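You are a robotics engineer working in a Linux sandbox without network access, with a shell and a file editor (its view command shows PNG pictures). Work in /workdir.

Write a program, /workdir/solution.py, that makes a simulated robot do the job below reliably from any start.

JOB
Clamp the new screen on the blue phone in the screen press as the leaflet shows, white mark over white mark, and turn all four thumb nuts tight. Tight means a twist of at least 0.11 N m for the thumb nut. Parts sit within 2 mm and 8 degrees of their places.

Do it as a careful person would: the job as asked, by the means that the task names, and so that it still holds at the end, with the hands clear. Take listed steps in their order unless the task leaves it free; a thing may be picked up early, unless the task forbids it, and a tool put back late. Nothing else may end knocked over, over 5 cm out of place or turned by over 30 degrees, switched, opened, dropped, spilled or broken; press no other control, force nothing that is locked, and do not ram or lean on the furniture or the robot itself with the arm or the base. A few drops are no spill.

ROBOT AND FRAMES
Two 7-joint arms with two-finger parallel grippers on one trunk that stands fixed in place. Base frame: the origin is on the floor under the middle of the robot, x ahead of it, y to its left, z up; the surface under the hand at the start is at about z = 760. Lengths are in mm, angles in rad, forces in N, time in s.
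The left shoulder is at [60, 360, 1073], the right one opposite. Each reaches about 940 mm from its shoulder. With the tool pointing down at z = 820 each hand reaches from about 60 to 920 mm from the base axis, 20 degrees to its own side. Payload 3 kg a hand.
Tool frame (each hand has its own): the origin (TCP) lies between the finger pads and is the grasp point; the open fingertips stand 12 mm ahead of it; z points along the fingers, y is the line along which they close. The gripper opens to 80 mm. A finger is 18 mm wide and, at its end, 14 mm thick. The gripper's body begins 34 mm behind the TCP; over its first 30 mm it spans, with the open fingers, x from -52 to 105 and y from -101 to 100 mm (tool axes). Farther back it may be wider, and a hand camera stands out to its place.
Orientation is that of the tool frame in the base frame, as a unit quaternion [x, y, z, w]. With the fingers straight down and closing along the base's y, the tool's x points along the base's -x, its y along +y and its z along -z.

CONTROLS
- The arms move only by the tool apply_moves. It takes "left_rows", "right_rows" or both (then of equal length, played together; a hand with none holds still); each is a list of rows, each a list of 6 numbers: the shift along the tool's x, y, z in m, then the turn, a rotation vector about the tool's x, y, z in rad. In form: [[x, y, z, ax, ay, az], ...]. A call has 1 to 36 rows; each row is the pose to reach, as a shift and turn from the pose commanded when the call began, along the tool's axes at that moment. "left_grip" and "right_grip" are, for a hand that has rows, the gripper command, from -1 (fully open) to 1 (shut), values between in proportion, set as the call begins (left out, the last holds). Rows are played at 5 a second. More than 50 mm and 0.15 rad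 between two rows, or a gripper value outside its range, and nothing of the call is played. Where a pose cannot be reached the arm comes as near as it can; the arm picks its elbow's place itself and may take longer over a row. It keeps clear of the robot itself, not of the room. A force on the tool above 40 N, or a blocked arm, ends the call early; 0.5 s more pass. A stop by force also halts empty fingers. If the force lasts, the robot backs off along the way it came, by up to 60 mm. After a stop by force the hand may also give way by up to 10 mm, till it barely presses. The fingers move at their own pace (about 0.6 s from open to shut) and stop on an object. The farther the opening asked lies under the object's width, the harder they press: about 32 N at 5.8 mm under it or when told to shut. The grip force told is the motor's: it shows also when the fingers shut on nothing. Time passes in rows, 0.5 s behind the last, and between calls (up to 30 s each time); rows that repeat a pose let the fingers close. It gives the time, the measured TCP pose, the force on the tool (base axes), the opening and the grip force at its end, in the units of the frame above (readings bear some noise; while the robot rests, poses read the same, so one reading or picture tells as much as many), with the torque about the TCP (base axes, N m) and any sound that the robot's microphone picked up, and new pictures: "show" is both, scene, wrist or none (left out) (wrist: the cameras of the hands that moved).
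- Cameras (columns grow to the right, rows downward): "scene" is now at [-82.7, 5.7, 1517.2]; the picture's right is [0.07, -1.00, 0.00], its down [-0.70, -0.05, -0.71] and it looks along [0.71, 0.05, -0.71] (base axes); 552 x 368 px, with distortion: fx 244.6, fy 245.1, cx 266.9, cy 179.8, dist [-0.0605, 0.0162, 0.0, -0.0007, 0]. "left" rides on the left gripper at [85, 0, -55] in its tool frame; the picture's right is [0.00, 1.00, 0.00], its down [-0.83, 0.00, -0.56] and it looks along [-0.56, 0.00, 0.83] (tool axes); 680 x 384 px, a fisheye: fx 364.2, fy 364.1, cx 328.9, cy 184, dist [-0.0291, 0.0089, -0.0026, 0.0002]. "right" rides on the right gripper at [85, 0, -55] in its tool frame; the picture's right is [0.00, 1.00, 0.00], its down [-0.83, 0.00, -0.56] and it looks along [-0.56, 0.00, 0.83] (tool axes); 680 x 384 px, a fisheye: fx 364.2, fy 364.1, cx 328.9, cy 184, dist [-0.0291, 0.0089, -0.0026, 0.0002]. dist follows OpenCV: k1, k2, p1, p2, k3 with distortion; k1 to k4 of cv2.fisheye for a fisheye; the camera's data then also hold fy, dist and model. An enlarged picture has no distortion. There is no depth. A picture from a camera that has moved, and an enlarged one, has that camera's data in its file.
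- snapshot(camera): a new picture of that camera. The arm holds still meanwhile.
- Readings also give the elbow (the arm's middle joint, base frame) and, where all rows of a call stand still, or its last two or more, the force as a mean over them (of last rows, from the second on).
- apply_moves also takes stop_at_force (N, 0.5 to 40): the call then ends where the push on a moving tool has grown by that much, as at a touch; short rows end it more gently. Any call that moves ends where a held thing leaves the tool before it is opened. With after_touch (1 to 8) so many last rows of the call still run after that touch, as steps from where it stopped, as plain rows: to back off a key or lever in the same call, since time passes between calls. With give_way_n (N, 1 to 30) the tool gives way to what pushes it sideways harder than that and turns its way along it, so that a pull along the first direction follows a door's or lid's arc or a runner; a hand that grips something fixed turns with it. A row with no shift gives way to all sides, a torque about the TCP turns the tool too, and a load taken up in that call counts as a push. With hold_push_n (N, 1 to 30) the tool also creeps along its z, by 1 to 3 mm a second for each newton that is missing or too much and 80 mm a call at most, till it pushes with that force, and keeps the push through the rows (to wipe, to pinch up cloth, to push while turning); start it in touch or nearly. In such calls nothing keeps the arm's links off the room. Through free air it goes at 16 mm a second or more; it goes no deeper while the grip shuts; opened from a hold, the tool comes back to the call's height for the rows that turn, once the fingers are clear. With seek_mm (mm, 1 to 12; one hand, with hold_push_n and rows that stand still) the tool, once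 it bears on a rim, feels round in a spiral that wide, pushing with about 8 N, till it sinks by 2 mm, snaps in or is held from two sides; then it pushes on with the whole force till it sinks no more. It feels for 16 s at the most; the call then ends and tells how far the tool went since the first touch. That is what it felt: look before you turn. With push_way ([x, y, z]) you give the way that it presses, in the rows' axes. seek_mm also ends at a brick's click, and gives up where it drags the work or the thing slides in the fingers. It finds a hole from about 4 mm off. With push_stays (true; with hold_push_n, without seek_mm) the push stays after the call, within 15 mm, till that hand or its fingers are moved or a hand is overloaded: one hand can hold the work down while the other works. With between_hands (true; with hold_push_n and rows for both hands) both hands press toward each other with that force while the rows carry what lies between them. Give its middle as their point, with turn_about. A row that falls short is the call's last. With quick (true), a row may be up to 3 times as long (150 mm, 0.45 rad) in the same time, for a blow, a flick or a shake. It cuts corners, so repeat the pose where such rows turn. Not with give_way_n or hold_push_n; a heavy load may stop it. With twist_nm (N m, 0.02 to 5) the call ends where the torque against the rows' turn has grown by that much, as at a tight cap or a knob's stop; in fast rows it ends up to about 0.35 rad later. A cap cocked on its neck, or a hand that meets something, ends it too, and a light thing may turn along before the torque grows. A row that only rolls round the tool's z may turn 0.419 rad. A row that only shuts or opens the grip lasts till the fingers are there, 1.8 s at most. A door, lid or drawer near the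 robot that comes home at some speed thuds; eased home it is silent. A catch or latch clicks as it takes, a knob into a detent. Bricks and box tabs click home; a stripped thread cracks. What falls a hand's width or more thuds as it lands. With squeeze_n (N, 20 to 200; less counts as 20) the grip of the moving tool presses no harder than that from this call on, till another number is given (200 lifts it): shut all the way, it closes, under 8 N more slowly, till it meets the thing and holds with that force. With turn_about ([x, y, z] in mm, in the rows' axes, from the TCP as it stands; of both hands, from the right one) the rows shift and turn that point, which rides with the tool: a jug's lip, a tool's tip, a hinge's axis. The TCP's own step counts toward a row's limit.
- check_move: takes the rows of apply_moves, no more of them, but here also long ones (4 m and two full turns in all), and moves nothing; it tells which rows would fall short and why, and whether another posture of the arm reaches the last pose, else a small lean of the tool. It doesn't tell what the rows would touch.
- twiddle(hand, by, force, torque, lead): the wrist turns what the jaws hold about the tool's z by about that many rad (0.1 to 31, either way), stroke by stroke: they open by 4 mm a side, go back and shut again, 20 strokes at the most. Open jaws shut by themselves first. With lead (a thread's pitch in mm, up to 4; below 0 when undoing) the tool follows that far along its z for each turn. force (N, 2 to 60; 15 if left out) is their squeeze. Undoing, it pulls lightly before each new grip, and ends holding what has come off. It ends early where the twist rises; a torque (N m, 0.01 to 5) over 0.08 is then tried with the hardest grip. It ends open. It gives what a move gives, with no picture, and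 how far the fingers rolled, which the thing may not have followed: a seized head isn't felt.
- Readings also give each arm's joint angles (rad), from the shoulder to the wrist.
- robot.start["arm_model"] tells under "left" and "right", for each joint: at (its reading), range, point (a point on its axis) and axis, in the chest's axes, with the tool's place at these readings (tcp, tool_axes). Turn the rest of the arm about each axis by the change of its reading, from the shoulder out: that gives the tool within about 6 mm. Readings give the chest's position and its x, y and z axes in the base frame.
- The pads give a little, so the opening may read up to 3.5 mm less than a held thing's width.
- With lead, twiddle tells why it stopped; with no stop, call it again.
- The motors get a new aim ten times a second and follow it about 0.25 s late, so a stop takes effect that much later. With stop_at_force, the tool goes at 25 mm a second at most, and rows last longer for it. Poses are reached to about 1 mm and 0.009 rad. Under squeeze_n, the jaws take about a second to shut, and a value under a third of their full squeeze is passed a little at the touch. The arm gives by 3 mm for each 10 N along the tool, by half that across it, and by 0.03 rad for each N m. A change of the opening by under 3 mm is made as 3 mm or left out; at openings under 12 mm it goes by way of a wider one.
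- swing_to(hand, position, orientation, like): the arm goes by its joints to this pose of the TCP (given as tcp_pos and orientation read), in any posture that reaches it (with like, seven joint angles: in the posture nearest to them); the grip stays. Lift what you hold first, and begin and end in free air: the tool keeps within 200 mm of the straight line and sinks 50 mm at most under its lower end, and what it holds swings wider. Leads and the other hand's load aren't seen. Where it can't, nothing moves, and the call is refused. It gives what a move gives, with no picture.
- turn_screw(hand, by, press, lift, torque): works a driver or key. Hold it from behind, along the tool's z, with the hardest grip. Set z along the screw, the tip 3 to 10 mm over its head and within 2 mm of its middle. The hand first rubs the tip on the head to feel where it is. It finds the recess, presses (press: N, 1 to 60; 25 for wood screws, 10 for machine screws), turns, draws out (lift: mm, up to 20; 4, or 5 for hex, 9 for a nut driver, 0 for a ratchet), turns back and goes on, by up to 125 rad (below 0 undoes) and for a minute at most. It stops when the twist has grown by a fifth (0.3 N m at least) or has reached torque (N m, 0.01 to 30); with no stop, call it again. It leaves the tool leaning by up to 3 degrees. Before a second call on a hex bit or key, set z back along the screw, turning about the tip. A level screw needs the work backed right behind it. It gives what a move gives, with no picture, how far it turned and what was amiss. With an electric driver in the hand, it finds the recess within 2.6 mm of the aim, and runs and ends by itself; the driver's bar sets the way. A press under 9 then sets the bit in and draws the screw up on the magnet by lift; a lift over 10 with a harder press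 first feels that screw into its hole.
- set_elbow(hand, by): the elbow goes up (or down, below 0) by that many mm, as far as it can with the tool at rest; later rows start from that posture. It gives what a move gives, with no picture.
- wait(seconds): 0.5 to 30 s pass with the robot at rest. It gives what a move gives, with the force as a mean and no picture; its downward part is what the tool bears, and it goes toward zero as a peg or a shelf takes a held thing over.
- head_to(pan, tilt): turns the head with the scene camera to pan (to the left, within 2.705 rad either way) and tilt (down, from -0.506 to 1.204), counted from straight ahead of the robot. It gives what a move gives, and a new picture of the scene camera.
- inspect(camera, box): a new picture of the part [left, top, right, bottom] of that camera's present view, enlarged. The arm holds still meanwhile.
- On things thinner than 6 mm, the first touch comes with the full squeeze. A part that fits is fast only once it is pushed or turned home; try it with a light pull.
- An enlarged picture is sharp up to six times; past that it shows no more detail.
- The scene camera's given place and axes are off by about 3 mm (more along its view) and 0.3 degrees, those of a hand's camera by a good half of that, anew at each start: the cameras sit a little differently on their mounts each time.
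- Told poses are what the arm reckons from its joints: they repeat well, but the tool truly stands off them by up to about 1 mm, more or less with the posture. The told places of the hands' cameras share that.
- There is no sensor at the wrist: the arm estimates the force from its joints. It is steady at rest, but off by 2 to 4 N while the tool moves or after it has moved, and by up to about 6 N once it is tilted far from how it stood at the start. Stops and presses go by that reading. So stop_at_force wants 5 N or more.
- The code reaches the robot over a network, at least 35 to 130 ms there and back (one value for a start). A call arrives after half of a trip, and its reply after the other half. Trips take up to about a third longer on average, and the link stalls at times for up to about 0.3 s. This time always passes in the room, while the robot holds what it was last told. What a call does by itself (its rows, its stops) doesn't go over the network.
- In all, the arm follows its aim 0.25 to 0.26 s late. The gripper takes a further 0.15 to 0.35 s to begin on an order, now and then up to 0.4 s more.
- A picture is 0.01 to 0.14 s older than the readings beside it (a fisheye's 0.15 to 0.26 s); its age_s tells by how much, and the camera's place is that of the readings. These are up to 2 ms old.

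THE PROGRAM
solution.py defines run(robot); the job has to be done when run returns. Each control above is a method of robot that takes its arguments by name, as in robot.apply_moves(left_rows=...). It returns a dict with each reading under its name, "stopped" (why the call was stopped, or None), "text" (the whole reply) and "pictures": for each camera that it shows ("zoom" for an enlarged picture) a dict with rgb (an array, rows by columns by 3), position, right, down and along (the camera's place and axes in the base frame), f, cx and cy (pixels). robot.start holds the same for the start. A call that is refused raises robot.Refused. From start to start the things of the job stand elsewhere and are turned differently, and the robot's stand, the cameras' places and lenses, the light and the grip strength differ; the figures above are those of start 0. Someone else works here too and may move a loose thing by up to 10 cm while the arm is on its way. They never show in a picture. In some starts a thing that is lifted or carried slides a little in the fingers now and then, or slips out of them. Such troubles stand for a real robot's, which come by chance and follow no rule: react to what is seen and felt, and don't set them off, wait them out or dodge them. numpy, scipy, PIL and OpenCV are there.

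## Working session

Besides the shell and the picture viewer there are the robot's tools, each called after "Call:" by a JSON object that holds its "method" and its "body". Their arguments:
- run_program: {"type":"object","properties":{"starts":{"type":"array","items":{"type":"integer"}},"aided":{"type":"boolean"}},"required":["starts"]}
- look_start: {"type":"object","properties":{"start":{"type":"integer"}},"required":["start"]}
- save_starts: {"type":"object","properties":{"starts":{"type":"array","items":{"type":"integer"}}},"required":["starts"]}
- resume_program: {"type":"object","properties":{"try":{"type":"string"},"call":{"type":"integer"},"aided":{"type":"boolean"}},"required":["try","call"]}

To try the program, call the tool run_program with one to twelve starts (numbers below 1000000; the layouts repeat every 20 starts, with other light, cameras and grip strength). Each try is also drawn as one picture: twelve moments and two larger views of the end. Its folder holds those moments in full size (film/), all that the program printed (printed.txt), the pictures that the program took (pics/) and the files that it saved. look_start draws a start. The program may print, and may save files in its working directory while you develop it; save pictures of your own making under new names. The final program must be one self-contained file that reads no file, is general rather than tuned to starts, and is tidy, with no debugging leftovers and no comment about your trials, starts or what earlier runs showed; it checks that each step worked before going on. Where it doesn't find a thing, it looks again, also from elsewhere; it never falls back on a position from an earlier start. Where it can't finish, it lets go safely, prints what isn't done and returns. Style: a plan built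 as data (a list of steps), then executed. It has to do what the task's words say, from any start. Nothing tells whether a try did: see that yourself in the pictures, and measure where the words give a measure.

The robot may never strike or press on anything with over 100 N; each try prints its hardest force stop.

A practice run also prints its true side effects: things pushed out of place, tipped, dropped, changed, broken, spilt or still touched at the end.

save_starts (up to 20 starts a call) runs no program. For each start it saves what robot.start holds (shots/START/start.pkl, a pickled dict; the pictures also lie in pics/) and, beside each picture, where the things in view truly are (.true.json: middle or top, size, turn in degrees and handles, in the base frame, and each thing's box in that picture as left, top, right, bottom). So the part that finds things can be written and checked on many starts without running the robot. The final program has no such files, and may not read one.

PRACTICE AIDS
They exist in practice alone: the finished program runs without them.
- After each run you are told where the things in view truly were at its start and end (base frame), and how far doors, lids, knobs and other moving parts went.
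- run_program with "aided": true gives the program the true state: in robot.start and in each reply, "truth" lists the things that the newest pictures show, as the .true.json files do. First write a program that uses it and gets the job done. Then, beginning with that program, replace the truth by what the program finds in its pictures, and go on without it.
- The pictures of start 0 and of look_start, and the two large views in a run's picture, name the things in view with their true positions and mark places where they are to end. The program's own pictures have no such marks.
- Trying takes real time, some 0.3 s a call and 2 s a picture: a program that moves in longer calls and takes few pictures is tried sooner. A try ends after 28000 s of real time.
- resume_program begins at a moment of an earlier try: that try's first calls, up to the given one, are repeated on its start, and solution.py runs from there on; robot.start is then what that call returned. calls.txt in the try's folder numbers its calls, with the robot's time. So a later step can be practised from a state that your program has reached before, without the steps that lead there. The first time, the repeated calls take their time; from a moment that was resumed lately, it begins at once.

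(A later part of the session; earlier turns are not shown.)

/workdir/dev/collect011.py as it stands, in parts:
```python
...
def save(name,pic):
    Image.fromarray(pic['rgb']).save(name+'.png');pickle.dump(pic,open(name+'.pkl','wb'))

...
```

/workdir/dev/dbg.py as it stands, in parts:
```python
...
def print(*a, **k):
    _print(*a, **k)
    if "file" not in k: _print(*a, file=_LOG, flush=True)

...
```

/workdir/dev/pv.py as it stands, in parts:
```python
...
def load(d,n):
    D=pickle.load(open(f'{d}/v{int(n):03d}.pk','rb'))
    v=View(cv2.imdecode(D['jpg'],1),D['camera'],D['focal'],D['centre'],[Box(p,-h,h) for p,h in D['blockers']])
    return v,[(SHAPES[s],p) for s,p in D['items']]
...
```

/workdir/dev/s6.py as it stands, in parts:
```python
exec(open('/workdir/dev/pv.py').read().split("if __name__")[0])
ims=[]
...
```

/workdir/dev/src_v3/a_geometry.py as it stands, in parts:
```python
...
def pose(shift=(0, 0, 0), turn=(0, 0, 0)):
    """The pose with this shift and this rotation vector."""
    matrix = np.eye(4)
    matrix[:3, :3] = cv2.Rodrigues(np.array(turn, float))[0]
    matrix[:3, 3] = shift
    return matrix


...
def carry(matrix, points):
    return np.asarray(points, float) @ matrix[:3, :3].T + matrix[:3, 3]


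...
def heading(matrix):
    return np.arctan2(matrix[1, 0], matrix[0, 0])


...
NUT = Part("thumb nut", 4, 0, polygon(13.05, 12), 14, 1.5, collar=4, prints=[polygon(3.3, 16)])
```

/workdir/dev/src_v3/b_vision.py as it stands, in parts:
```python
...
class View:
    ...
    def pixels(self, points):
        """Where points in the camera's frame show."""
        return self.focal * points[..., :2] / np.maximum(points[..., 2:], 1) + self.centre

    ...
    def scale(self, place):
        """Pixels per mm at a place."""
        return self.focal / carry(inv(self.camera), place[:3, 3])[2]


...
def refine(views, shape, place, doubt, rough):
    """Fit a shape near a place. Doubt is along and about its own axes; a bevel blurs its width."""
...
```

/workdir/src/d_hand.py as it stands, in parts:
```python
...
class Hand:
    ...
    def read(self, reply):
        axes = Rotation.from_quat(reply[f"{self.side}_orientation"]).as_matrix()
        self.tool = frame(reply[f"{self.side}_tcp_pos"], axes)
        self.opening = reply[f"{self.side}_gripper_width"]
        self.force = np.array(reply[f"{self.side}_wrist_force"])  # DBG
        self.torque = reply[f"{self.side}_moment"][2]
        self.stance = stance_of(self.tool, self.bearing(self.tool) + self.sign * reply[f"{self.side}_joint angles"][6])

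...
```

```bash
cd /workdir; cat > dev/tw.py <<'E'
import sys,re
run=sys.argv[1]; lim=int(sys.argv[2]) if len(sys.argv)>2 else 999
skip=int(sys.argv[3]) if len(sys.argv)>3 else 0
out=[];cur=None;on=False
for l in open(f'runs/{run}/log.txt'):
    if l.startswith('== 22'): on=True
    if not on: continue
    if l.startswith('=='):
        if 'run the' not in l: out.append(l.strip()); cur=None
    elif l.startswith('nut'):
        m=re.match(r'nut \((.*?)\) \S+ \[\s*(\S+)\s+(\S+)\s+(\S+)\s*\] \[\s*(\S+)\s+(\S+)\s+(\S+)\s*\] (\S+)',l)
        if m[1]!=cur: out.append(f'{m[1]:9s}'); cur=m[1]
        out[-1]+=f' <{float(m[4]):.1f}@{float(m[7])%30:.0f}>'
    elif l.startswith('twiddle'):
        p=l.split(); out[-1]+=f' TW {p[1]}:{p[2]} {"-" if p[4]=="None" else "S" if "torque" in l else "X"}'
    elif l.startswith('  twist'):
        p=l.split(); out[-1]+=f' {float(p[1]):.0f}{"R" if p[2]=="True" else "-"}{p[4]}'
    elif l.startswith('  crept') and 'False' not in l: out[-1]+=' crept '+l.split()[1]
    elif l.startswith('Setback'): out.append(l.strip()); cur=None
print('\n'.join(out[skip:lim]))
E
for s in 51 60 56; do echo S$s; python3 dev/tw.py 040_start$s 34 4| cut -c1-220; done
```

```text
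S51
== 26 tighten the nuts crosswise call 518 clock 1171.8
43, 40    <61.1@9> 113-0.06 135-0.08 124R0.24 <60.1@7> 11R0.32 <60.1@6>
-43, -40  <60.5@21> 113-0.04 135--0.13 135--0.03 34R0.21 <59.4@10> 12R0.2 <59.5@10>
43, -40   <60.8@21> 113--0.12 135--0.01 113R0.14 <59.8@14> 12R0.25 <59.8@6> 11R0.23 <59.9@7>
-43, 40   <60.6@8> 112-0.03 135-0.19 124R0.25 <59.5@8> 11R0.22 <59.7@7>
43, 40    <60.2@5>
-43, -40  <59.4@12> crept 2.3 11R0.24 <59.5@9> 12R0.22 <59.4@8>
43, -40   <59.8@13> crept 5.8 11R0.27 <59.8@7> 11R0.17 <59.8@7> 11R0.25 <59.7@7>
-43, 40   <59.6@10> crept 2.2 11R0.21 <59.6@7> 11R0.26 <59.6@7>
43, 40    <60.1@2> crept -4.4 56R0.23 <60.1@6> 11R0.32 <60.1@6>
-43, -40  <59.5@10>
43, -40   <59.8@6>
-43, 40   <59.7@11> crept 4.2 11R0.22 <59.6@7> 12R0.09 <59.6@7> 12R0.2 <59.7@7>
43, 40    <60.1@7>
-43, -40  <59.4@10>
43, -40   <59.8@12> crept 5.6 12R0.29 <59.8@8> 11R0.15 <59.8@7> 11R0.23 <59.8@14>
-43, 40   <59.6@8>
43, 40    <60.2@7>
-43, -40  <59.4@10>
43, -40   <59.8@13> 11R0.21 <59.8@12>
-43, 40   <59.6@8>
Setback: the thumb nuts do not stay tight.
43, 40    <60.2@8>
-43, -40  <59.5@10>
43, -40   <59.9@8> crept -4.1 11R0.22 <59.8@12> 12R0.25 <59.8@13>
-43, 40   <59.7@8>
43, 40    <60.1@7>
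-43, -40  <59.5@11> crept 2.3 11R0.27 <59.5@9>
43, -40   <59.9@8> crept -5.6 11R0.29 <59.9@6>
-43, 40   <59.7@8>
S60
== 26 tighten the nuts crosswise call 568 clock 1162.3
43, 40    <61.1@18> 112--0.01 135-0.05 135-0.15 12R0.17 <60.1@1> 11R0.09 <60.1@1> 12R0.17 <60.0@0>
-43, -40  <60.4@28> 124R0.08 <60.1@11> 11R0.06 <60.1@8> 11R0.02 <60.1@2>
43, -40   <60.9@0> 112-0.07 135-0.14 124-0.08 45R0.17 <59.9@1> 11R0.14 <59.7@29> 11R0.12 <59.8@28>
-43, 40   <60.7@21> 112-0.01 124R0.06 <60.1@5> 23R0.04 <60.1@25> 12R0.15 <60.1@20>
43, 40    <60.3@22> 56R0.16 <60.2@1> 11R0.09 <60.2@1> 12R0.21 <60.1@1>
-43, -40  <60.4@2> 45R0.06 <60.3@2> 22R0.08 <60.2@22> 23R0.05 <60.2@28>
43, -40   <60.1@8> 101R0.15 <59.8@28> 12R0.22 <59.9@28>
-43, 40   <60.1@20> 11R0.03 <60.1@17> 11R0.04 <60.2@14> 12R0.01 <60.2@10>
43, 40    <60.3@12> crept 11.2 56R0.12 <60.2@1> 12R0.26 <60.2@1>
-43, -40  <60.3@21> 68R0.1 <60.2@1> 11R0.08 <60.2@28> 11R0.08 <60.2@26>
43, -40   <60.0@11> crept 12.5 56R0.15 <59.8@28> 11R0.14 <59.9@28> 11R0.17 <59.8@29>
-43, 40   <60.2@11> 11R0.06 <60.0@7> 11R-0.05 <60.0@0> 11R0.04 <59.9@30>
43, 40    <60.2@14> crept 13.4 56R0.12 <60.2@1> 12R0.14 <60.2@1> 11R0.21 <60.2@1>
-43, -40  <60.3@12> 45R0.07 <60.2@2> 22R0.01 <60.2@20> 11R0.07 <60.2@13>
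43, -40   <59.9@7> 56R0.15 <59.8@30> 11R0.11 <59.8@29> 12R0.18 <59.8@29>
-43, 40   <60.0@30> 11R0.03 <60.1@26> 11R0.04 <60.0@24> 11R0.03 <60.0@20>
43, 40    <60.2@13> crept 11.7 56R0.09 <60.1@1> 11R0.14 <60.2@1> 12R0.05 <60.2@1>
-43, -40  <60.4@9> 34R0.07 <60.3@0> 22R0.04 <60.2@18> 11R0.07 <60.1@11>
43, -40   <59.9@29>
-43, 40   <60.0@20> 22R0.04 <59.9@10> 11R0.04 <60.0@6> 22R0.03 <60.0@28>
Setback: the thumb nuts do not stay tight.
43, 40    <60.3@11> 23R0.03 <60.3@1> 45R0.07 <60.2@1> 11R0.15 <60.1@1>
-43, -40  <60.2@1> 45R0.05 <60.2@21> 22R0.07 <60.2@10> 11R0.1 <60.1@26>
43, -40   <60.0@7> crept 7.8 101R0.14 <59.9@30> 11R0.16 <59.8@29> 12R0.11 <59.8@30>
-43, 40   <60.0@29> 11R-0.01 <59.9@26> 11R0.02 <60.1@20> 11R0.06 <59.9@19>
43, 40    <60.4@22> 56R0.23 <60.4@1> 11R0.17 <60.3@0> 11R0.15 <60.4@1>
-43, -40  <60.2@22> 135R0.08 <59.8@29> 34R0.1 <59.8@25> 11R0.09 <59.8@22>
43, -40   <59.9@9> 56R0.11 <59.8@28> 11R0.15 <59.8@28> 11R0.14 <59.8@28>
-43, 40   <60.1@19> 56R0.08 <59.9@7> 12R0.15 <59.8@7> 11R0.16 <59.9@7>
S56
== 26 tighten the nuts crosswise call 700 clock 1461.2
43, 40    <61.2@6> 113-0.0 135-0.0 135-0.0 56R0.07 <60.0@20> 12R0.23 <60.1@20>
-43, -40  <60.3@11> 113-0.01 90R-0.01 <59.8@19> 90R-0.01 <59.6@2> 23R0.13 <59.6@11>
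43, -40   <60.9@10> 113--0.02 135--0.1 135--0.16 45R0.21 <59.8@9> 12R0.23 <59.8@10>
-43, 40   <60.8@7> 112-0.03 135-0.14 124R0.04 <59.9@8> 11R0.13 <59.9@5> 11R0.13 <59.9@1>
43, 40    <60.4@13> crept -7.7 102R0.22 <60.1@20> 11R0.18 <60.2@20>
-43, -40  <59.9@21> 56R0.09 <59.9@11> 23R0.09 <59.9@1> 12R0.07 <59.9@28>
43, -40   <59.9@7> crept -2.8 101R0.1 <59.8@10> 11R0.18 <59.7@9>
-43, 40   <59.9@1> 12R0.12 <59.8@30> 12R0.12 <59.9@28> 12R0.1 <59.9@27>
43, 40    <60.1@21>
-43, -40  <59.9@1> 34R0.12 <59.9@21> 34R0.08 <59.8@24> 23R0.1 <59.8@8>
43, -40   <59.9@26> crept -13.2 56R0.12 <59.8@9> 12R0.12 <59.8@10> 12R0.19 <59.8@10>
-43, 40   <59.8@26> 12R0.16 <59.9@25> 11R0.18 <59.9@23> 11R0.12 <59.8@21>
43, 40    <60.1@20>
-43, -40  <60.0@19> 45R0.06 <59.9@20> 22R0.05 <59.8@7> 11R0.08 <59.8@4>
43, -40   <59.8@27> crept -12.4 57R0.15 <59.7@10> 11R0.22 <59.6@11>
-43, 40   <59.9@21> 12R0.13 <59.8@21> 11R0.17 <59.8@21> 11R0.13 <59.8@21>
43, 40    <60.2@20>
-43, -40  <59.9@30> 67R0.07 <59.7@20> 22R0.05 <59.8@10> 11R0.1 <59.8@10>
43, -40   <59.8@30> crept -11.1 56R0.1 <59.7@10> 12R0.3 <59.7@10>
-43, 40   <59.7@21> 12R0.15 <59.8@21> 11R0.17 <59.8@21> 11R0.13 <59.7@21>
Setback: the thumb nuts do not stay tight.
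43, 40    <60.3@20>
-43, -40  <59.8@9> 34R0.07 <59.9@2> 11R0.09 <59.8@26> 23R0.06 <59.8@6>
43, -40   <59.8@26> crept -13.7 56R0.24 <59.8@10> 12R0.12 <59.7@9> 12R0.11 <59.8@10>
-43, 40   <59.8@21> 11R0.17 <59.8@21> 11R0.19 <59.8@21>
43, 40    <60.2@20>
-43, -40  <59.8@1> 45R0.14 <59.8@23> 12R0.13 <59.8@20> 11R0.08 <59.8@15>
43, -40   <59.7@21> 57R0.18 <59.8@10> 12R0.23 <59.8@10>
-43, 40   <59.8@21>
```

```bash
cd /workdir && for s in 64 65; do echo S$s; n=$(grep -n -m1 "out of reach" runs/040_start$s/replies.txt | cut -d: -f1); sed -n "$((n-7)),$((n+3))p" runs/040_start$s/replies.txt | cut -c1-400; done
```

```text
S64
403 check_move {'left_rows': (4, array([ 0.07,  0.01, 51.53, -0.02,  0.  ,  3.14]))} None every row is in reach
404 apply_moves {'left_rows': (21, array([ 0.47, -0.05, 10.53, -0.01, -0.  ,  2.87])), 'left_grip': 0.09749999999999992} 560.6 [434.9  18.8 813. ] [-0.1 -0.5  1.3] 37.0 [ 1.64  0.59 -0.94  2.37 -1.42 -0.04 -0.44] 
405 apply_moves {'left_rows': (2, array([-0.05, -0.01,  1.  , -0.  ,  0.  ,  0.27])), 'left_grip': 0.09749999999999992} 561.6 [435.8  20.1 812. ] [-0.4 -2.9  0.6] 37.0 [ 1.62  0.59 -0.93  2.36 -1.47 -0.05 -0.67] 
406 apply_moves {'left_rows': (11, array([-0., -0., 40.,  0., -0.,  0.])), 'stop_at_force': 6} 564.4 [456.9  19.1 778.5] [-1.3 -2.1  0.3] 37.0 [ 1.52  0.75 -0.87  2.18 -1.8  -0.11 -0.28] 
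407 apply_moves {'left_rows': (2, array([ 0., -0.,  0.,  0.,  0.,  0.])), 'squeeze_n': 20, 'left_grip': 1.0} 566.2 [456.9  19.2 778.6] [-1.1 -2.1  0.4] 24.5 [ 1.52  0.75 -0.87  2.18 -1.8  -0.11 -0.28] 
408 wait {'seconds': 0.5} 567.2 
409 apply_moves {'left_rows': (2, array([ -0.,  -0., -50.,  -0.,  -0.,  -0.]))} 569.0 [431.3  20.5 819.7] [ 0.  -1.   0.9] 24.5 [ 1.84  0.87 -1.19  2.23 -1.83 -0.33 -0.13] 
410 apply_moves {'left_rows': (10, array([189.07,  -8.01,  68.35,   0.12,  -0.56,  -0.15]))} 570.9 [485.   29.1 919.3] [ 0.9 -1.7  0.5] 24.5 [ 1.42  0.59 -0.83  1.83 -2.87 -0.57  0.71] left hand out of reach, approached as far as the arm can: row 5 (row 5: joint 5, 6 at its end (1 is at the shoulder); short by 10.0 mm and 0.035 rad)
411 apply_moves {'left_rows': (2, array([ 0.,  0., -0.,  0.,  0.,  0.])), 'squeeze_n': 20, 'left_grip': 1.0} 571.9 [485.   29.1 919.2] [ 0.8 -1.5  0.2] 24.5 [ 1.42  0.59 -0.83  1.83 -2.86 -0.57  0.71] 
412 wait {'seconds': 0.5} 572.9 
413 apply_moves {'left_rows': (24, array([  22.93, -394.67, -158.86,    0.57,    0.02,   -2.81]))} 575.5 [463.9 111.7 945.8] [ 1.1 -1.5 -1. ] 24.5 [ 1.47  0.39 -0.99  2.06 -2.85 -0.57  1.1 ] left hand out of reach, approached as far as the arm can: row 6 (row 6: joint 5, 6 at its end (1 is at the shoulder); short by 17.0 mm and 0.122 rad)
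S65
244 inspect {'camera': 'left', 'box': [108, 47, 310, 238]} None 
245 check_move {'left_rows': (3, array([  0.2 , -54.09, 111.74,   0.01,  -0.14,   1.28]))} None every row is in reach
246 apply_moves {'left_rows': (11, array([  5.21, -49.72,  62.18,   0.01,  -0.14,   1.28])), 'left_grip': 0.2985} 330.6 [410.2 377.  828.8] [-1.  -0.4 -0.1] 29.0 [-0.77  0.03  0.79  2.91  0.5   0.13 -1.75] 
247 wait {'seconds': 0.5} 331.6 
248 inspect {'camera': 'left', 'box': [257, 127, 399, 267]} None 
249 check_move {'left_rows': (3, array([ 1.14, -1.21, 51.63, -0.24, -0.23, -1.31]))} None every row is in reach
250 apply_moves {'left_rows': (12, array([  2.35, -13.33,  13.53,  -0.24,  -0.23,  -1.31])), 'left_grip': 0.2985} 336.0 [399.4 374.6 814.7] [ 1.8  0.9 -1. ] 29.0 [-0.95  0.38  0.97  3.03  0.48 -0.58 -0.49] 
251 apply_moves {'left_rows': (11, array([ 0.,  0., 40., -0.,  0.,  0.])), 'stop_at_force': 6} 337.3 [403.9 374.4 802.4] [2.7 1.  0.8] 29.0 [-0.32  0.3   0.24  3.03  0.02 -0.57 -0.06] left hand out of reach, approached as far as the arm can: row 4 (row 4: joint 4, 6 at its end (1 is at the shoulder); short by 5.0 mm and 0.0 rad)
252 apply_moves {'left_rows': (9, array([ 1.  ,  0.21, 27.46,  0.  , -0.01,  0.  ])), 'stop_at_force': 6} 338.3 [407.  374.  797.4] [1.9 1.  1.2] 29.0 [-0.31  0.33  0.24  3.01  0.03 -0.58 -0.07] left hand out of reach, approached as far as the arm can: row 2 (row 2: joint 4, 6 at its end (1 is at the shoulder); short by 5.0 mm and 0.0 rad)
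253 apply_moves {'left_rows': (7, array([ 1.9 ,  0.55, 21.65,  0.  , -0.01,  0.  ])), 'stop_at_force': 6} 339.2 [409.4 375.  792.5] [3.2 0.8 1. ] 29.0 [-0.31  0.35  0.23  3.    0.03 -0.58 -0.07] left hand out of reach, approached as far as the arm can: row 2 (row 2: joint 4, 6 at its end (1 is at the shoulder); short by 4.0 mm and 0.0 rad)
254 apply_moves {'left_rows': (7, array([ 2.12, -0.55, 16.24,  0.  , -0.02,  0.  ])), 'stop_at_force': 6} 340.2 [411.2 374.7 790.1] [3.5 0.5 1.5] 29.0 [-0.32  0.36  0.23  2.99  0.02 -0.58 -0.07] left hand out of reach, approached as far as the arm can: row 2 (row 2: joint 6 at its end (1 is at the shoulder); short by 5.0 mm and 0.017 rad)
```

```bash
cd /workdir && awk '/^== 26/{on=1} on' runs/040_start60/log.txt | grep "twist\|^nut" | sed -n 1,48p | cut -c1-190; echo;  awk '/^== 26/{on=1} on' runs/040_start56/log.txt | grep "twist\|^nut" | sed -n 9,36p | cut -c1-190
```

```text
nut (43, 40) 1.0 [42.91 39.82 61.14] [ 0.2  0.2 18.3] 5.0 #112
  twist 112.2 False held -0.01 w 23.7 23.7 23.7 23.7 23.7 23.7 23.7 23.5 23.7 23.7 23.5 23.5 yaw -112.7 [760.   80.7 845.4] 1189.0 
  twist 135.1 False held 0.05 w 23.5 23.5 23.5 23.5 23.5 23.5 23.5 23.5 23.5 23.5 23.5 23.5 23.5 23.5 yaw -112.7 [759.6  80.6 845.8] 1208.8 
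  twist 134.7 False held 0.15 w 23.7 23.7 23.7 23.7 23.7 23.7 23.7 23.5 23.7 23.5 23.7 23.7 23.7 23.7 yaw -112.6 [759.7  80.5 845.5] 1228.2 
  twist 11.6 True held 0.17 w 23.5 24.8 24.8 yaw 12.7 [759.1  80.4 845.7] 1236.9 
nut (43, 40) 1.0 [42.95 39.79 60.11] [0.1 0.2 1.2] 5.0 #114
  twist 11.3 True held 0.09 w 23.7 24.6 24.6 yaw 14.6 [758.3  80.9 845.2] 1252.1 
nut (43, 40) 1.0 [42.94 39.81 60.06] [0.1 0.2 1. ] 5.0 #116
  twist 11.5 True held 0.17 w 23.5 24.8 24.8 yaw 12.4 [758.8  81.3 845.4] 1267.6 
nut (43, 40) 1.0 [42.94 39.79 60.05] [ 0.1  0.2 30.4] 5.0 #118
nut (-43, -40) 1.0 [-43.08 -40.07  60.4 ] [ 0.2 -0.1 -1.6] 5.0 #120
  twist 123.8 True held 0.08 w 23.7 23.7 23.7 23.7 23.7 23.7 23.7 23.7 23.7 23.7 23.9 25.0 24.8 yaw -109.2 [673.8   0.5 845.3] 1294.5 
nut (-43, -40) 1.0 [-43.16 -40.1   60.14] [ 0.1 -0.2 11.1] 5.0 #122
  twist 11.2 True held 0.06 w 23.7 24.4 24.1 yaw -19.3 [673.7   0.2 845.7] 1309.2 
nut (-43, -40) 0.99 [-43.13 -40.09  60.1 ] [ 0.1 -0.3  7.5] 5.0 #124
  twist 11.2 True held 0.02 w 23.7 24.8 24.6 yaw -26.9 [674.4   0.3 845.5] 1323.3 
nut (-43, -40) 0.99 [-43.1  -40.06  60.11] [ 0.1 -0.1  2. ] 5.0 #126
nut (43, -40) 1.0 [ 42.95 -40.    60.88] [ 0.  -0.3  0.5] 5.0 #128
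  twist 112.5 False held 0.07 w 24.8 24.8 24.6 24.6 24.6 24.6 24.6 24.6 24.6 24.6 24.6 24.6 yaw -113.8 [759.8   1.1 845.2] 1348.5 
  twist 135.1 False held 0.14 w 24.6 24.6 24.6 24.6 24.6 24.6 24.6 24.6 24.6 24.6 24.4 24.4 24.4 24.1 yaw -113.5 [759.6   0.9 845.8] 1369.7 
  twist 123.6 False held 0.08 w 24.1 24.1 24.1 23.7 23.7 23.7 23.7 23.7 23.7 23.7 23.7 23.7 23.7 yaw -105.0 [759.8   1.2 845.5] 1388.2 
  twist 44.8 True held 0.17 w 23.7 23.7 23.7 23.7 24.4 24.4 yaw -60.0 [759.6   1.  845.6] 1399.3 
nut (43, -40) 1.0 [ 42.96 -39.97  59.85] [-0.  -0.2  0.7] 5.0 #130
  twist 11.3 True held 0.14 w 23.5 24.8 24.8 yaw -19.5 [759.6   0.8 845. ] 1413.1 
nut (43, -40) 1.0 [ 42.98 -39.98  59.73] [-0.1 -0.2 -0.7] 5.0 #132
  twist 11.4 True held 0.12 w 23.5 24.8 24.6 yaw -18.1 [759.6   1.1 845. ] 1427.5 
nut (43, -40) 0.98 [ 42.97 -39.98  59.77] [-0.  -0.2 -1.5] 5.0 #134
nut (-43, 40) 1.0 [-43.1   40.07  60.73] [-0.1 -0.2 20.7] 5.0 #136
  twist 112.5 False held 0.01 w 23.5 23.5 23.5 23.5 23.5 23.5 23.5 23.5 23.5 23.5 23.7 23.5 yaw -113.9 [673.5  80.4 844.8] 1453.0 
  twist 123.7 True held 0.06 w 23.5 23.5 23.5 23.5 23.5 23.5 23.5 23.7 23.7 23.7 23.7 25.0 24.8 yaw -102.6 [673.1  80.1 845.4] 1470.8 
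nut (-43, 40) 0.99 [-43.08  40.07  60.14] [-0.1 -0.1  5.4] 5.0 #138
  twist 22.7 True held 0.04 w 23.7 23.9 24.8 24.8 yaw -22.7 [673.8  80.4 845.2] 1486.7 
nut (-43, 40) 1.0 [-43.07  40.07  60.13] [-0.1 -0.1 25.1] 5.0 #140
  twist 11.5 True held 0.15 w 23.5 24.4 24.1 yaw -22.7 [673.   80.4 845.1] 1500.5 
nut (-43, 40) 1.0 [-43.1   40.03  60.15] [-0.  -0.1 19.6] 5.0 #142
nut (43, 40) 1.0 [42.91 39.83 60.33] [ 0.1  0.1 22.5] 5.0 #144
  twist 56.0 True held 0.16 w 23.5 23.5 23.5 23.5 23.5 24.6 24.6 yaw -30.7 [759.8  80.7 845.4] 1521.1 
nut (43, 40) 1.0 [42.92 39.83 60.23] [0.1 0.1 1.1] 5.0 #146
  twist 11.3 True held 0.09 w 23.7 24.8 24.8 yaw 13.9 [759.3  81.6 845.4] 1535.2 
nut (43, 40) 1.0 [42.9  39.84 60.2 ] [0.1 0.2 1.1] 5.0 #148
  twist 11.5 True held 0.21 w 23.5 24.8 24.8 yaw 13.6 [758.7  81.6 845.7] 1550.6 
nut (43, 40) 0.99 [42.94 39.82 60.12] [0.1 0.1 1. ] 5.0 #150
nut (-43, -40) 0.99 [-43.1  -40.06  60.44] [ 0.2 -0.   1.8] 5.0 #152
  twist 44.7 True held 0.06 w 23.7 23.7 23.7 23.9 25.0 25.0 yaw -18.1 [673.7   0.7 845.8] 1571.8 
nut (-43, -40) 1.0 [-43.12 -40.09  60.3 ] [ 0.2 -0.1  2.2] 5.0 #154
  twist 22.4 True held 0.08 w 23.7 23.9 25.0 25.0 yaw -27.7 [674.    0.4 845.3] 1586.7 
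nut (-43, -40) 0.99 [-43.11 -40.08  60.23] [ 0.2 -0.1 22.1] 5.0 #156
  twist 22.6 True held 0.05 w 23.5 24.1 25.2 25.2 yaw -37.4 [673.5   0.7 845.6] 1601.6 

nut (-43, -40) 0.99 [-43.18 -40.14  60.29] [ 0.2 -0.3 10.8] 5.0 #162
  twist 112.6 False held 0.01 w 25.1 25.1 23.8 23.7 23.7 23.7 23.7 23.7 23.7 23.7 23.7 23.7 yaw -114.2 [623.6  52.7 845.4] 1576.7 
  twist 90.1 True held -0.01 w 23.7 23.7 23.7 23.7 23.7 23.7 23.7 23.7 24.5 24.2 yaw -69.3 [624.4  52.5 845.6] 1591.7 
nut (-43, -40) 0.99 [-43.24 -40.15  59.81] [ 0.2 -0.5 19.4] 5.0 #164
  twist 90.2 True held -0.01 w 23.7 23.7 23.7 23.7 23.7 23.7 23.7 24.2 25.1 25.1 yaw -63.9 [623.2  52.4 845.4] 1612.4 
nut (-43, -40) 0.99 [-43.19 -40.14  59.63] [ 0.2 -0.4  2.4] 5.0 #166
  twist 22.6 True held 0.13 w 23.7 23.7 24.4 23.9 yaw -27.7 [623.8  52.3 844.4] 1627.4 
nut (-43, -40) 0.99 [-43.23 -40.14  59.64] [ 0.1 -0.4 11.4] 5.0 #168
nut (43, -40) 1.0 [ 42.94 -40.04  60.93] [ 0.  -0.4 10.1] 5.0 #170
  twist 112.9 False held -0.02 w 23.7 23.7 23.7 23.7 23.7 23.7 23.7 23.7 23.7 23.7 23.7 23.7 yaw -113.0 [709.1  52.  845.6] 1651.9 
  twist 134.8 False held -0.1 w 23.7 23.7 23.7 23.7 23.7 23.7 23.7 23.7 23.7 23.7 23.7 23.7 23.7 23.7 yaw -112.6 [709.   53.1 845.8] 1670.8 
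  twist 135.0 False held -0.16 w 23.7 23.7 23.7 23.7 23.7 23.7 23.7 23.7 23.7 23.7 23.7 23.7 23.7 23.7 yaw -112.3 [709.3  52.5 846.2] 1690.9 
  twist 45.0 True held 0.21 w 23.7 23.7 23.7 23.7 24.4 24.4 yaw -22.5 [709.5  52.3 846. ] 1702.0 
nut (43, -40) 0.99 [ 42.92 -40.02  59.8 ] [ 0.1 -0.3  9.2] 5.0 #172
  twist 11.7 True held 0.23 w 23.7 24.8 24.6 yaw -26.7 [709.2  52.5 845.2] 1715.8 
nut (43, -40) 1.0 [ 42.94 -40.02  59.8 ] [ 0.1 -0.3 10. ] 5.0 #174
nut (-43, 40) 0.99 [-43.18  40.    60.78] [ 0.  -0.3  7.3] 5.0 #176
  twist 112.5 False held 0.03 w 23.7 23.7 23.7 23.7 23.7 23.7 23.7 23.7 23.7 23.7 23.7 23.7 yaw -113.0 [623.5 132.4 845.8] 1743.3 
  twist 134.9 False held 0.14 w 23.7 23.7 23.7 23.7 23.7 23.7 23.7 23.7 23.7 23.7 23.7 23.7 23.7 23.7 yaw -112.8 [623.6 132.8 845.8] 1763.4 
  twist 123.9 True held 0.04 w 23.7 23.7 23.7 23.7 23.7 23.7 23.7 23.7 23.7 23.7 23.8 24.8 24.8 yaw -101.4 [623.7 132.9 844.6] 1783.4 
nut (-43, 40) 1.0 [-43.17  40.01  59.88] [-0.  -0.3  8.4] 5.0 #178
  twist 11.0 True held 0.13 w 23.7 24.5 24.5 yaw -11.8 [624.2 132.7 845.5] 1798.5 
nut (-43, 40) 1.0 [-43.19  40.    59.88] [ 0.1 -0.4  4.9] 5.0 #180
  twist 11.3 True held 0.13 w 23.7 24.5 24.5 yaw -15.2 [623.6 132.7 845.5] 1812.5 
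nut (-43, 40) 0.99 [-43.18  40.01  59.86] [ 0.  -0.3  1.4] 5.0 #182
nut (43, 40) 1.0 [42.83 39.74 60.42] [ 0.2  0.  12.7] 5.0 #184
  twist 101.5 True held 0.22 w 23.7 23.7 23.7 23.7 23.7 23.7 23.7 23.7 23.7 24.9 24.9 yaw -75.9 [709.3 133.2 845.6] 1836.8 
nut (43, 40) 1.0 [42.87 39.74 60.13] [ 0.2 -0.  20.3] 5.0 #186
```

```bash
cd /workdir && for s in 59 50 62 63 66 67; do echo S$s; python3 dev/tw.py 040_start$s 40 5| cut -c1-170 | grep -v '^\S* \S* *<[0-9.@]*>$'; done
```

```text
S59
43, 40    <61.2@23> 112-0.0 135--0.05 124R0.23 <60.3@0> 12R0.32 <60.3@0>
-43, -40  <60.7@7> 112--0.19 135--0.16 134-0.0 34R0.35 <59.6@24> 12R0.26 <59.5@24>
43, -40   <60.8@7> 112--0.01 135--0.02 135--0.04 135-0.06 68R0.37 <59.2@2> 11R0.28 <59.2@2>
-43, 40   <61.0@27> 113--0.07 135--0.13 135-0.17 11R0.38 <60.0@30> 11R0.31 <60.0@30>
-43, -40  <59.7@4> crept 10.1 56R0.33 <59.5@24> 11R0.28 <59.5@24>
43, -40   <59.3@9> crept 7.6 22R0.1 <59.3@2> 45R0.29 <59.2@2>
S50
43, 40    <61.2@20> 101--0.01 101-0.11 124-0.03 45R0.17 <60.1@7> 12R0.19 <60.1@7>
-43, -40  <60.7@13> 113-0.07 124-0.01 90R0.02 <59.9@4> 45R0.08 <59.8@8> 12R0.11 <59.8@8>
43, -40   <61.1@28> 112--0.04 135--0.03 124--0.02 79R0.2 <59.8@22> 11R0.28 <59.9@21>
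-43, 40   <60.9@6> 101-0.0 90-0.01 90--0.01 90--0.01 90-0.04 56R0.3 <59.4@8> 11R0.24 <59.5@8>
43, 40    <60.3@1> crept -5.3 56R0.27 <60.1@7> 12R0.2 <60.1@7>
-43, -40  <59.8@15> 56R0.15 <59.8@8> 11R0.26 <59.7@8>
S62
43, 40    <61.2@0> 101-0.04 101-0.04 135-0.21 56R0.22 <60.2@28> 12R0.23 <60.3@29>
-43, -40  <60.9@30> 113-0.02 124R0.11 <60.3@12> 11R0.0 <60.4@12> 56R0.12 <60.3@27>
43, -40   <61.0@8> 112--0.01 135--0.1 124R0.23 <60.2@7> 12R0.27 <59.8@8> 12R0.3 <60.2@8>
-43, 40   <61.1@2> 124-0.08 135-0.34 12R0.25 <60.4@13> 11R0.08 <60.4@12> 68R0.07 <60.5@21>
43, 40    <60.2@9> crept 10.3 57R0.09 <60.3@29> 12R0.27 <60.3@29>
-43, -40  <60.3@29> 101-0.1 34R0.45 <59.9@30> 11R0.28 <60.0@0>
43, -40   <59.9@11> 12R0.29 <59.9@9> 12R0.21 <59.9@8>
-43, 40   <60.5@25> 102R0.17 <60.2@30> 11R0.12 <60.1@0> 45R0.33 <60.0@29>
S63
43, 40    <61.2@21> 112--0.01 135-0.0 135-0.02 12R0.25 <60.1@30> 11R0.24 <60.1@30>
-43, -40  <60.7@25> 113-0.08 134-0.02 124R0.15 <59.7@8> 11R0.16 <59.7@7> 12R0.23 <59.6@7>
43, -40   <60.9@20> 113-0.04 135-0.1 124R0.12 <59.9@21> 11R0.15 <59.9@20> 12R0.23 <59.9@20>
-43, 40   <60.9@20> 113--0.09 135--0.01 135R0.15 <59.9@9> 11R0.19 <59.8@9>
S66
43, 40    <61.0@10> 113-0.15 135-0.21 79R0.12 <60.2@28> 12R0.12 <60.1@27> 11R0.13 <60.1@26>
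-43, -40  <60.5@3> 124--0.02 135-0.0 135--0.13 22R0.2 <59.5@29> 11R0.21 <59.6@29>
43, -40   <60.8@4> 123--0.01 135-0.0 135--0.08 11R0.3 <59.8@29> 11R0.26 <59.9@29>
-43, 40   <61.1@28> 124-0.14 135-0.11 135-0.11 12R0.3 <59.8@0> 11R0.15 <59.9@0> 12R0.21 <59.8@0>
43, 40    <60.2@14> 34R0.16 <60.3@13> 12R0.13 <60.2@13> 45R0.18 <60.3@12>
S67
43, 40    <61.3@7> 112--0.01 135-0.01 135--0.01 22R0.3 <60.2@10> 11R0.38 <60.2@10>
-43, -40  <60.5@21> 112-0.05 135--0.09 135-0.0 23R0.4 <59.5@0> 11R0.38 <59.5@0>
43, -40   <61.2@30> 112-0.02 135-0.15 124R0.3 <60.1@29> 12R0.32 <60.1@28>
-43, 40   <60.6@6> 112--0.01 134--0.05 135--0.02 135-0.21 11R0.37 <59.1@29> 11R0.25 <59.1@29>
43, 40    <60.1@20> crept 10.0 56R0.27 <60.2@10> 11R0.34 <60.2@11>
-43, -40  <59.6@19> crept -11.3 56R0.31 <59.5@0> 11R0.43 <59.5@0>
```

```bash
cd /workdir && python3 - <<'E'
import re
for s in (59,50,62,63,66,67,51,56,60):
    d={};last={}
    for l in open(f'runs/040_start{s}/log.txt'):
        m=re.match(r'nut \((.*?)\) \S+ \[\s*(\S+)\s+(\S+)\s+(\S+)\s*\] \[\s*(\S+)\s+(\S+)\s+(\S+)\s*\] (\S+)',l)
        if m:
            d.setdefault(m[1],[]).append(f'{float(m[4]):.2f}@{float(m[7])%30:.0f}')
    print(s,' | '.join(' '.join(v[:3])+' .. '+v[-1] for v in d.values()))
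E
sed -n 700,702p runs/040_start60/calls.txt | cut -c1-600; ls runs/040_start60 | head -20 | tr '\n' ' '
```

```text
59 66.11@3 62.67@22 61.17@23 .. 60.22@0 | 65.59@30 62.18@6 60.68@7 .. 59.55@24 | 65.84@29 62.34@7 60.82@7 .. 59.19@2 | 66.03@28 62.54@27 61.01@27 .. 60.00@30
50 66.19@8 62.62@7 61.24@20 .. 60.26@7 | 65.79@8 62.17@22 60.72@13 .. 59.79@8 | 66.00@21 62.41@8 61.12@28 .. 59.89@21 | 65.96@21 62.29@7 60.93@6 .. 59.44@8
62 66.17@29 62.64@29 61.18@0 .. 60.30@29 | 65.90@30 62.35@22 60.93@30 .. 59.90@30 | 65.92@8 62.46@8 60.97@8 .. 59.91@9 | 66.00@30 62.61@29 61.13@2 .. 60.24@30
63 66.01@1 62.57@3 61.20@21 .. 60.19@30 | 65.60@8 62.17@6 60.70@25 .. 59.62@7 | 65.95@20 62.49@21 60.90@20 .. 59.92@20 | 65.96@8 62.36@21 60.88@20 .. 59.84@9
66 65.85@22 62.40@8 61.03@10 .. 60.29@12 | 65.45@30 62.08@6 60.52@3 .. 59.53@29 | 65.71@0 62.32@8 60.81@4 .. 59.81@29 | 65.80@1 62.48@7 61.07@28 .. 59.79@0
67 66.23@3 62.74@7 61.34@7 .. 60.29@10 | 65.51@2 61.95@22 60.50@21 .. 59.51@1 | 66.16@2 62.61@23 61.18@30 .. 60.10@29 | 65.63@6 62.00@6 60.64@6 .. 59.10@29
51 66.09@7 62.56@6 61.15@9 .. 60.19@8 | 65.48@8 61.65@7 60.45@21 .. 59.52@9 | 65.87@8 62.16@21 60.79@21 .. 59.84@6 | 65.52@7 62.18@7 60.56@8 .. 59.74@8
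56 66.09@21 62.62@7 61.22@6 .. 60.26@20 | 65.60@8 62.10@21 60.29@11 .. 59.75@7 | 65.80@8 62.34@22 60.93@10 .. 59.81@9 | 65.67@22 62.25@7 60.78@7 .. 59.66@21
60 65.92@1 62.56@2 61.14@18 .. 60.35@1 | 65.62@30 62.10@8 60.40@28 .. 59.69@21 | 65.81@28 62.40@8 60.88@0 .. 59.81@28 | 65.83@7 62.41@21 60.73@21 .. 59.85@7
700 1311.6 s apply_moves
701 1312.6 s wait
702 1312.7 s inspect
calls.txt film film.png log.txt pics printed.txt replies.txt solution.py state00.pk state01.pk state02.pk state03.pk state04.pk state05.pk state06.pk state07.pk state08.pk state09.pk state10.pk state11.pk 
```

```bash
cd /workdir && grep "^nut (43, -40)" runs/040_start51/log.txt | sed -n 4,22p; cat dev/pv.py | head -30
```

```text
nut (43, -40) 0.98 [ 43.   -39.97  59.78] [-0.  -0.2 14.3] 5.0 #122
nut (43, -40) 0.98 [ 43.   -39.97  59.79] [ 0.  -0.3  6.2] 5.0 #124
nut (43, -40) 0.98 [ 43.02 -39.92  59.89] [-0.  -0.4  7.2] 5.0 #126
nut (43, -40) 0.99 [ 43.   -39.97  59.8 ] [-0.  -0.3 13. ] 5.0 #142
nut (43, -40) 0.98 [ 43.01 -39.92  59.84] [-0.  -0.4  6.9] 5.0 #144
nut (43, -40) 0.98 [ 43.04 -39.94  59.77] [-0.  -0.3  6.8] 5.0 #146
nut (43, -40) 0.98 [ 43.03 -39.95  59.74] [-0.  -0.3  6.9] 5.0 #148
nut (43, -40) 0.98 [ 43.   -39.96  59.84] [-0.1 -0.4  6.3] 5.0 #164
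nut (43, -40) 0.99 [ 43.01 -39.97  59.79] [ 0.  -0.3 12.4] 5.0 #178
nut (43, -40) 0.98 [ 43.01 -39.95  59.84] [ 0.  -0.4  8.1] 5.0 #180
nut (43, -40) 0.98 [ 43.   -39.96  59.83] [-0.1 -0.4  7.3] 5.0 #182
nut (43, -40) 1.0 [ 43.01 -39.99  59.77] [-0.  -0.3 13.5] 5.0 #184
nut (43, -40) 1.0 [ 42.98 -39.96  59.83] [-0.  -0.3 13.2] 5.0 #192
nut (43, -40) 0.96 [ 43.   -39.98  59.78] [-0.  -0.3 11.6] 5.0 #194
nut (43, -40) 0.98 [ 43.03 -39.96  59.85] [-0.  -0.4  7.5] 5.0 #202
nut (43, -40) 0.99 [ 43.02 -39.98  59.77] [-0.  -0.3 12. ] 5.0 #204
nut (43, -40) 0.99 [ 42.99 -39.97  59.8 ] [-0.  -0.3 13.4] 5.0 #206
nut (43, -40) 0.99 [ 42.99 -39.95  59.86] [-0.  -0.4  7.8] 5.0 #216
nut (43, -40) 0.99 [ 42.99 -39.99  59.87] [-0.1 -0.4  6.4] 5.0 #218
# usage: pv.py rundir n n n ... [cols=4] [sc=.7]
exec(open('/workdir/dev/lib.py').read())
SHAPES={p.name:p for p in(BED_PAD,PHONE,SCREEN,CUSHION,PLATE,BAR,WASHER,NUT)};SHAPES['press']=PRESS
def load(d,n):
    D=pickle.load(open(f'{d}/v{int(n):03d}.pk','rb'))
    v=View(cv2.imdecode(D['jpg'],1),D['camera'],D['focal'],D['centre'],[Box(p,-h,h) for p,h in D['blockers']])
    return v,[(SHAPES[s],p) for s,p in D['items']]
if __name__=='__main__':
    o=dict(a.split('=') for a in sys.argv[1:] if '=' in a);ims=[];d=None
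    for a in sys.argv[1:]:
        if '=' in a: continue
        if not a.isdigit(): d='runs/'+a;continue
        v,it=load(d,a);im=drawfit(v,it,1,float(o.get('gam',.8)));cv2.putText(im,d[5:]+' #'+a,(5,25),0,.8,(255,255,0),2);ims.append(im)
    sheet(ims,int(o.get('cols',4)),sc=float(o.get('sc',.7)))
```

```bash
cd /workdir && cat > /tmp/hd.py <<'E'
import sys
exec(open('/workdir/dev/pv.py').read().split("if __name__")[0])
ims=[]
for n in (148,178,182,184,206,216):
    v,it=load('/workdir/runs/040_start51',n); p=it[0][1]
    c=v.pixels(carry(inv(v.camera)@p,(0,0,9))).astype(int); r=int(20*v.scale(p))
    im=cv2.resize(v.rgb[max(0,c[1]-r):c[1]+r,max(0,c[0]-r):c[0]+r],(420,420),interpolation=cv2.INTER_CUBIC); cv2.putText(im,f'{n} {np.degrees(heading(p))%30:.0f}',(5,25),0,.8,(255,255,0),2); ims.append(im)
    out=[]
    for a in range(0,30,3):
        f=refine([v],NUT,pose(p[:3,3],np.radians(a)*Z),(0.4,0.4,2,0.02,0.02,0.2),0.7); out.append(f'{np.degrees(heading(f.place))%30:.0f}:{f.support:.2f}')
    print(n,round(v.scale(p),1),out)
Image.fromarray(np.vstack([np.hstack(ims[:3]),np.hstack(ims[3:])])).save('/workdir/pics/hd.png')
E
python3 /tmp/hd.py
```

```text
148 2.2 ['7:0.99', '7:0.99', '7:0.98', '8:0.98', '8:0.95', '8:0.95', '9:0.98', '16:0.98', '1:0.99', '6:0.98']
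178 2.2 ['7:0.95', '7:0.96', '7:0.96', '8:0.96', '8:0.98', '9:0.98', '10:0.98', '16:0.98', '29:0.97', '6:0.95']
182 2.2 ['6:0.95', '6:0.97', '7:0.98', '7:0.98', '8:0.99', '9:0.98', '10:0.98', '17:0.96', '26:0.97', '6:0.97']
184 2.2 ['6:0.98', '7:0.98', '7:0.98', '7:0.98', '8:0.98', '9:0.99', '10:0.98', '16:0.98', '30:0.97', '6:0.97']
206 2.2 ['6:0.99', '7:0.98', '7:0.98', '8:0.98', '8:0.98', '9:0.98', '10:0.98', '17:0.96', '28:0.97', '6:0.99']
216 2.2 ['7:0.97', '7:0.96', '7:0.99', '7:0.99', '8:0.99', '9:0.99', '10:0.98', '15:0.99', '27:0.97', '6:0.97']
```

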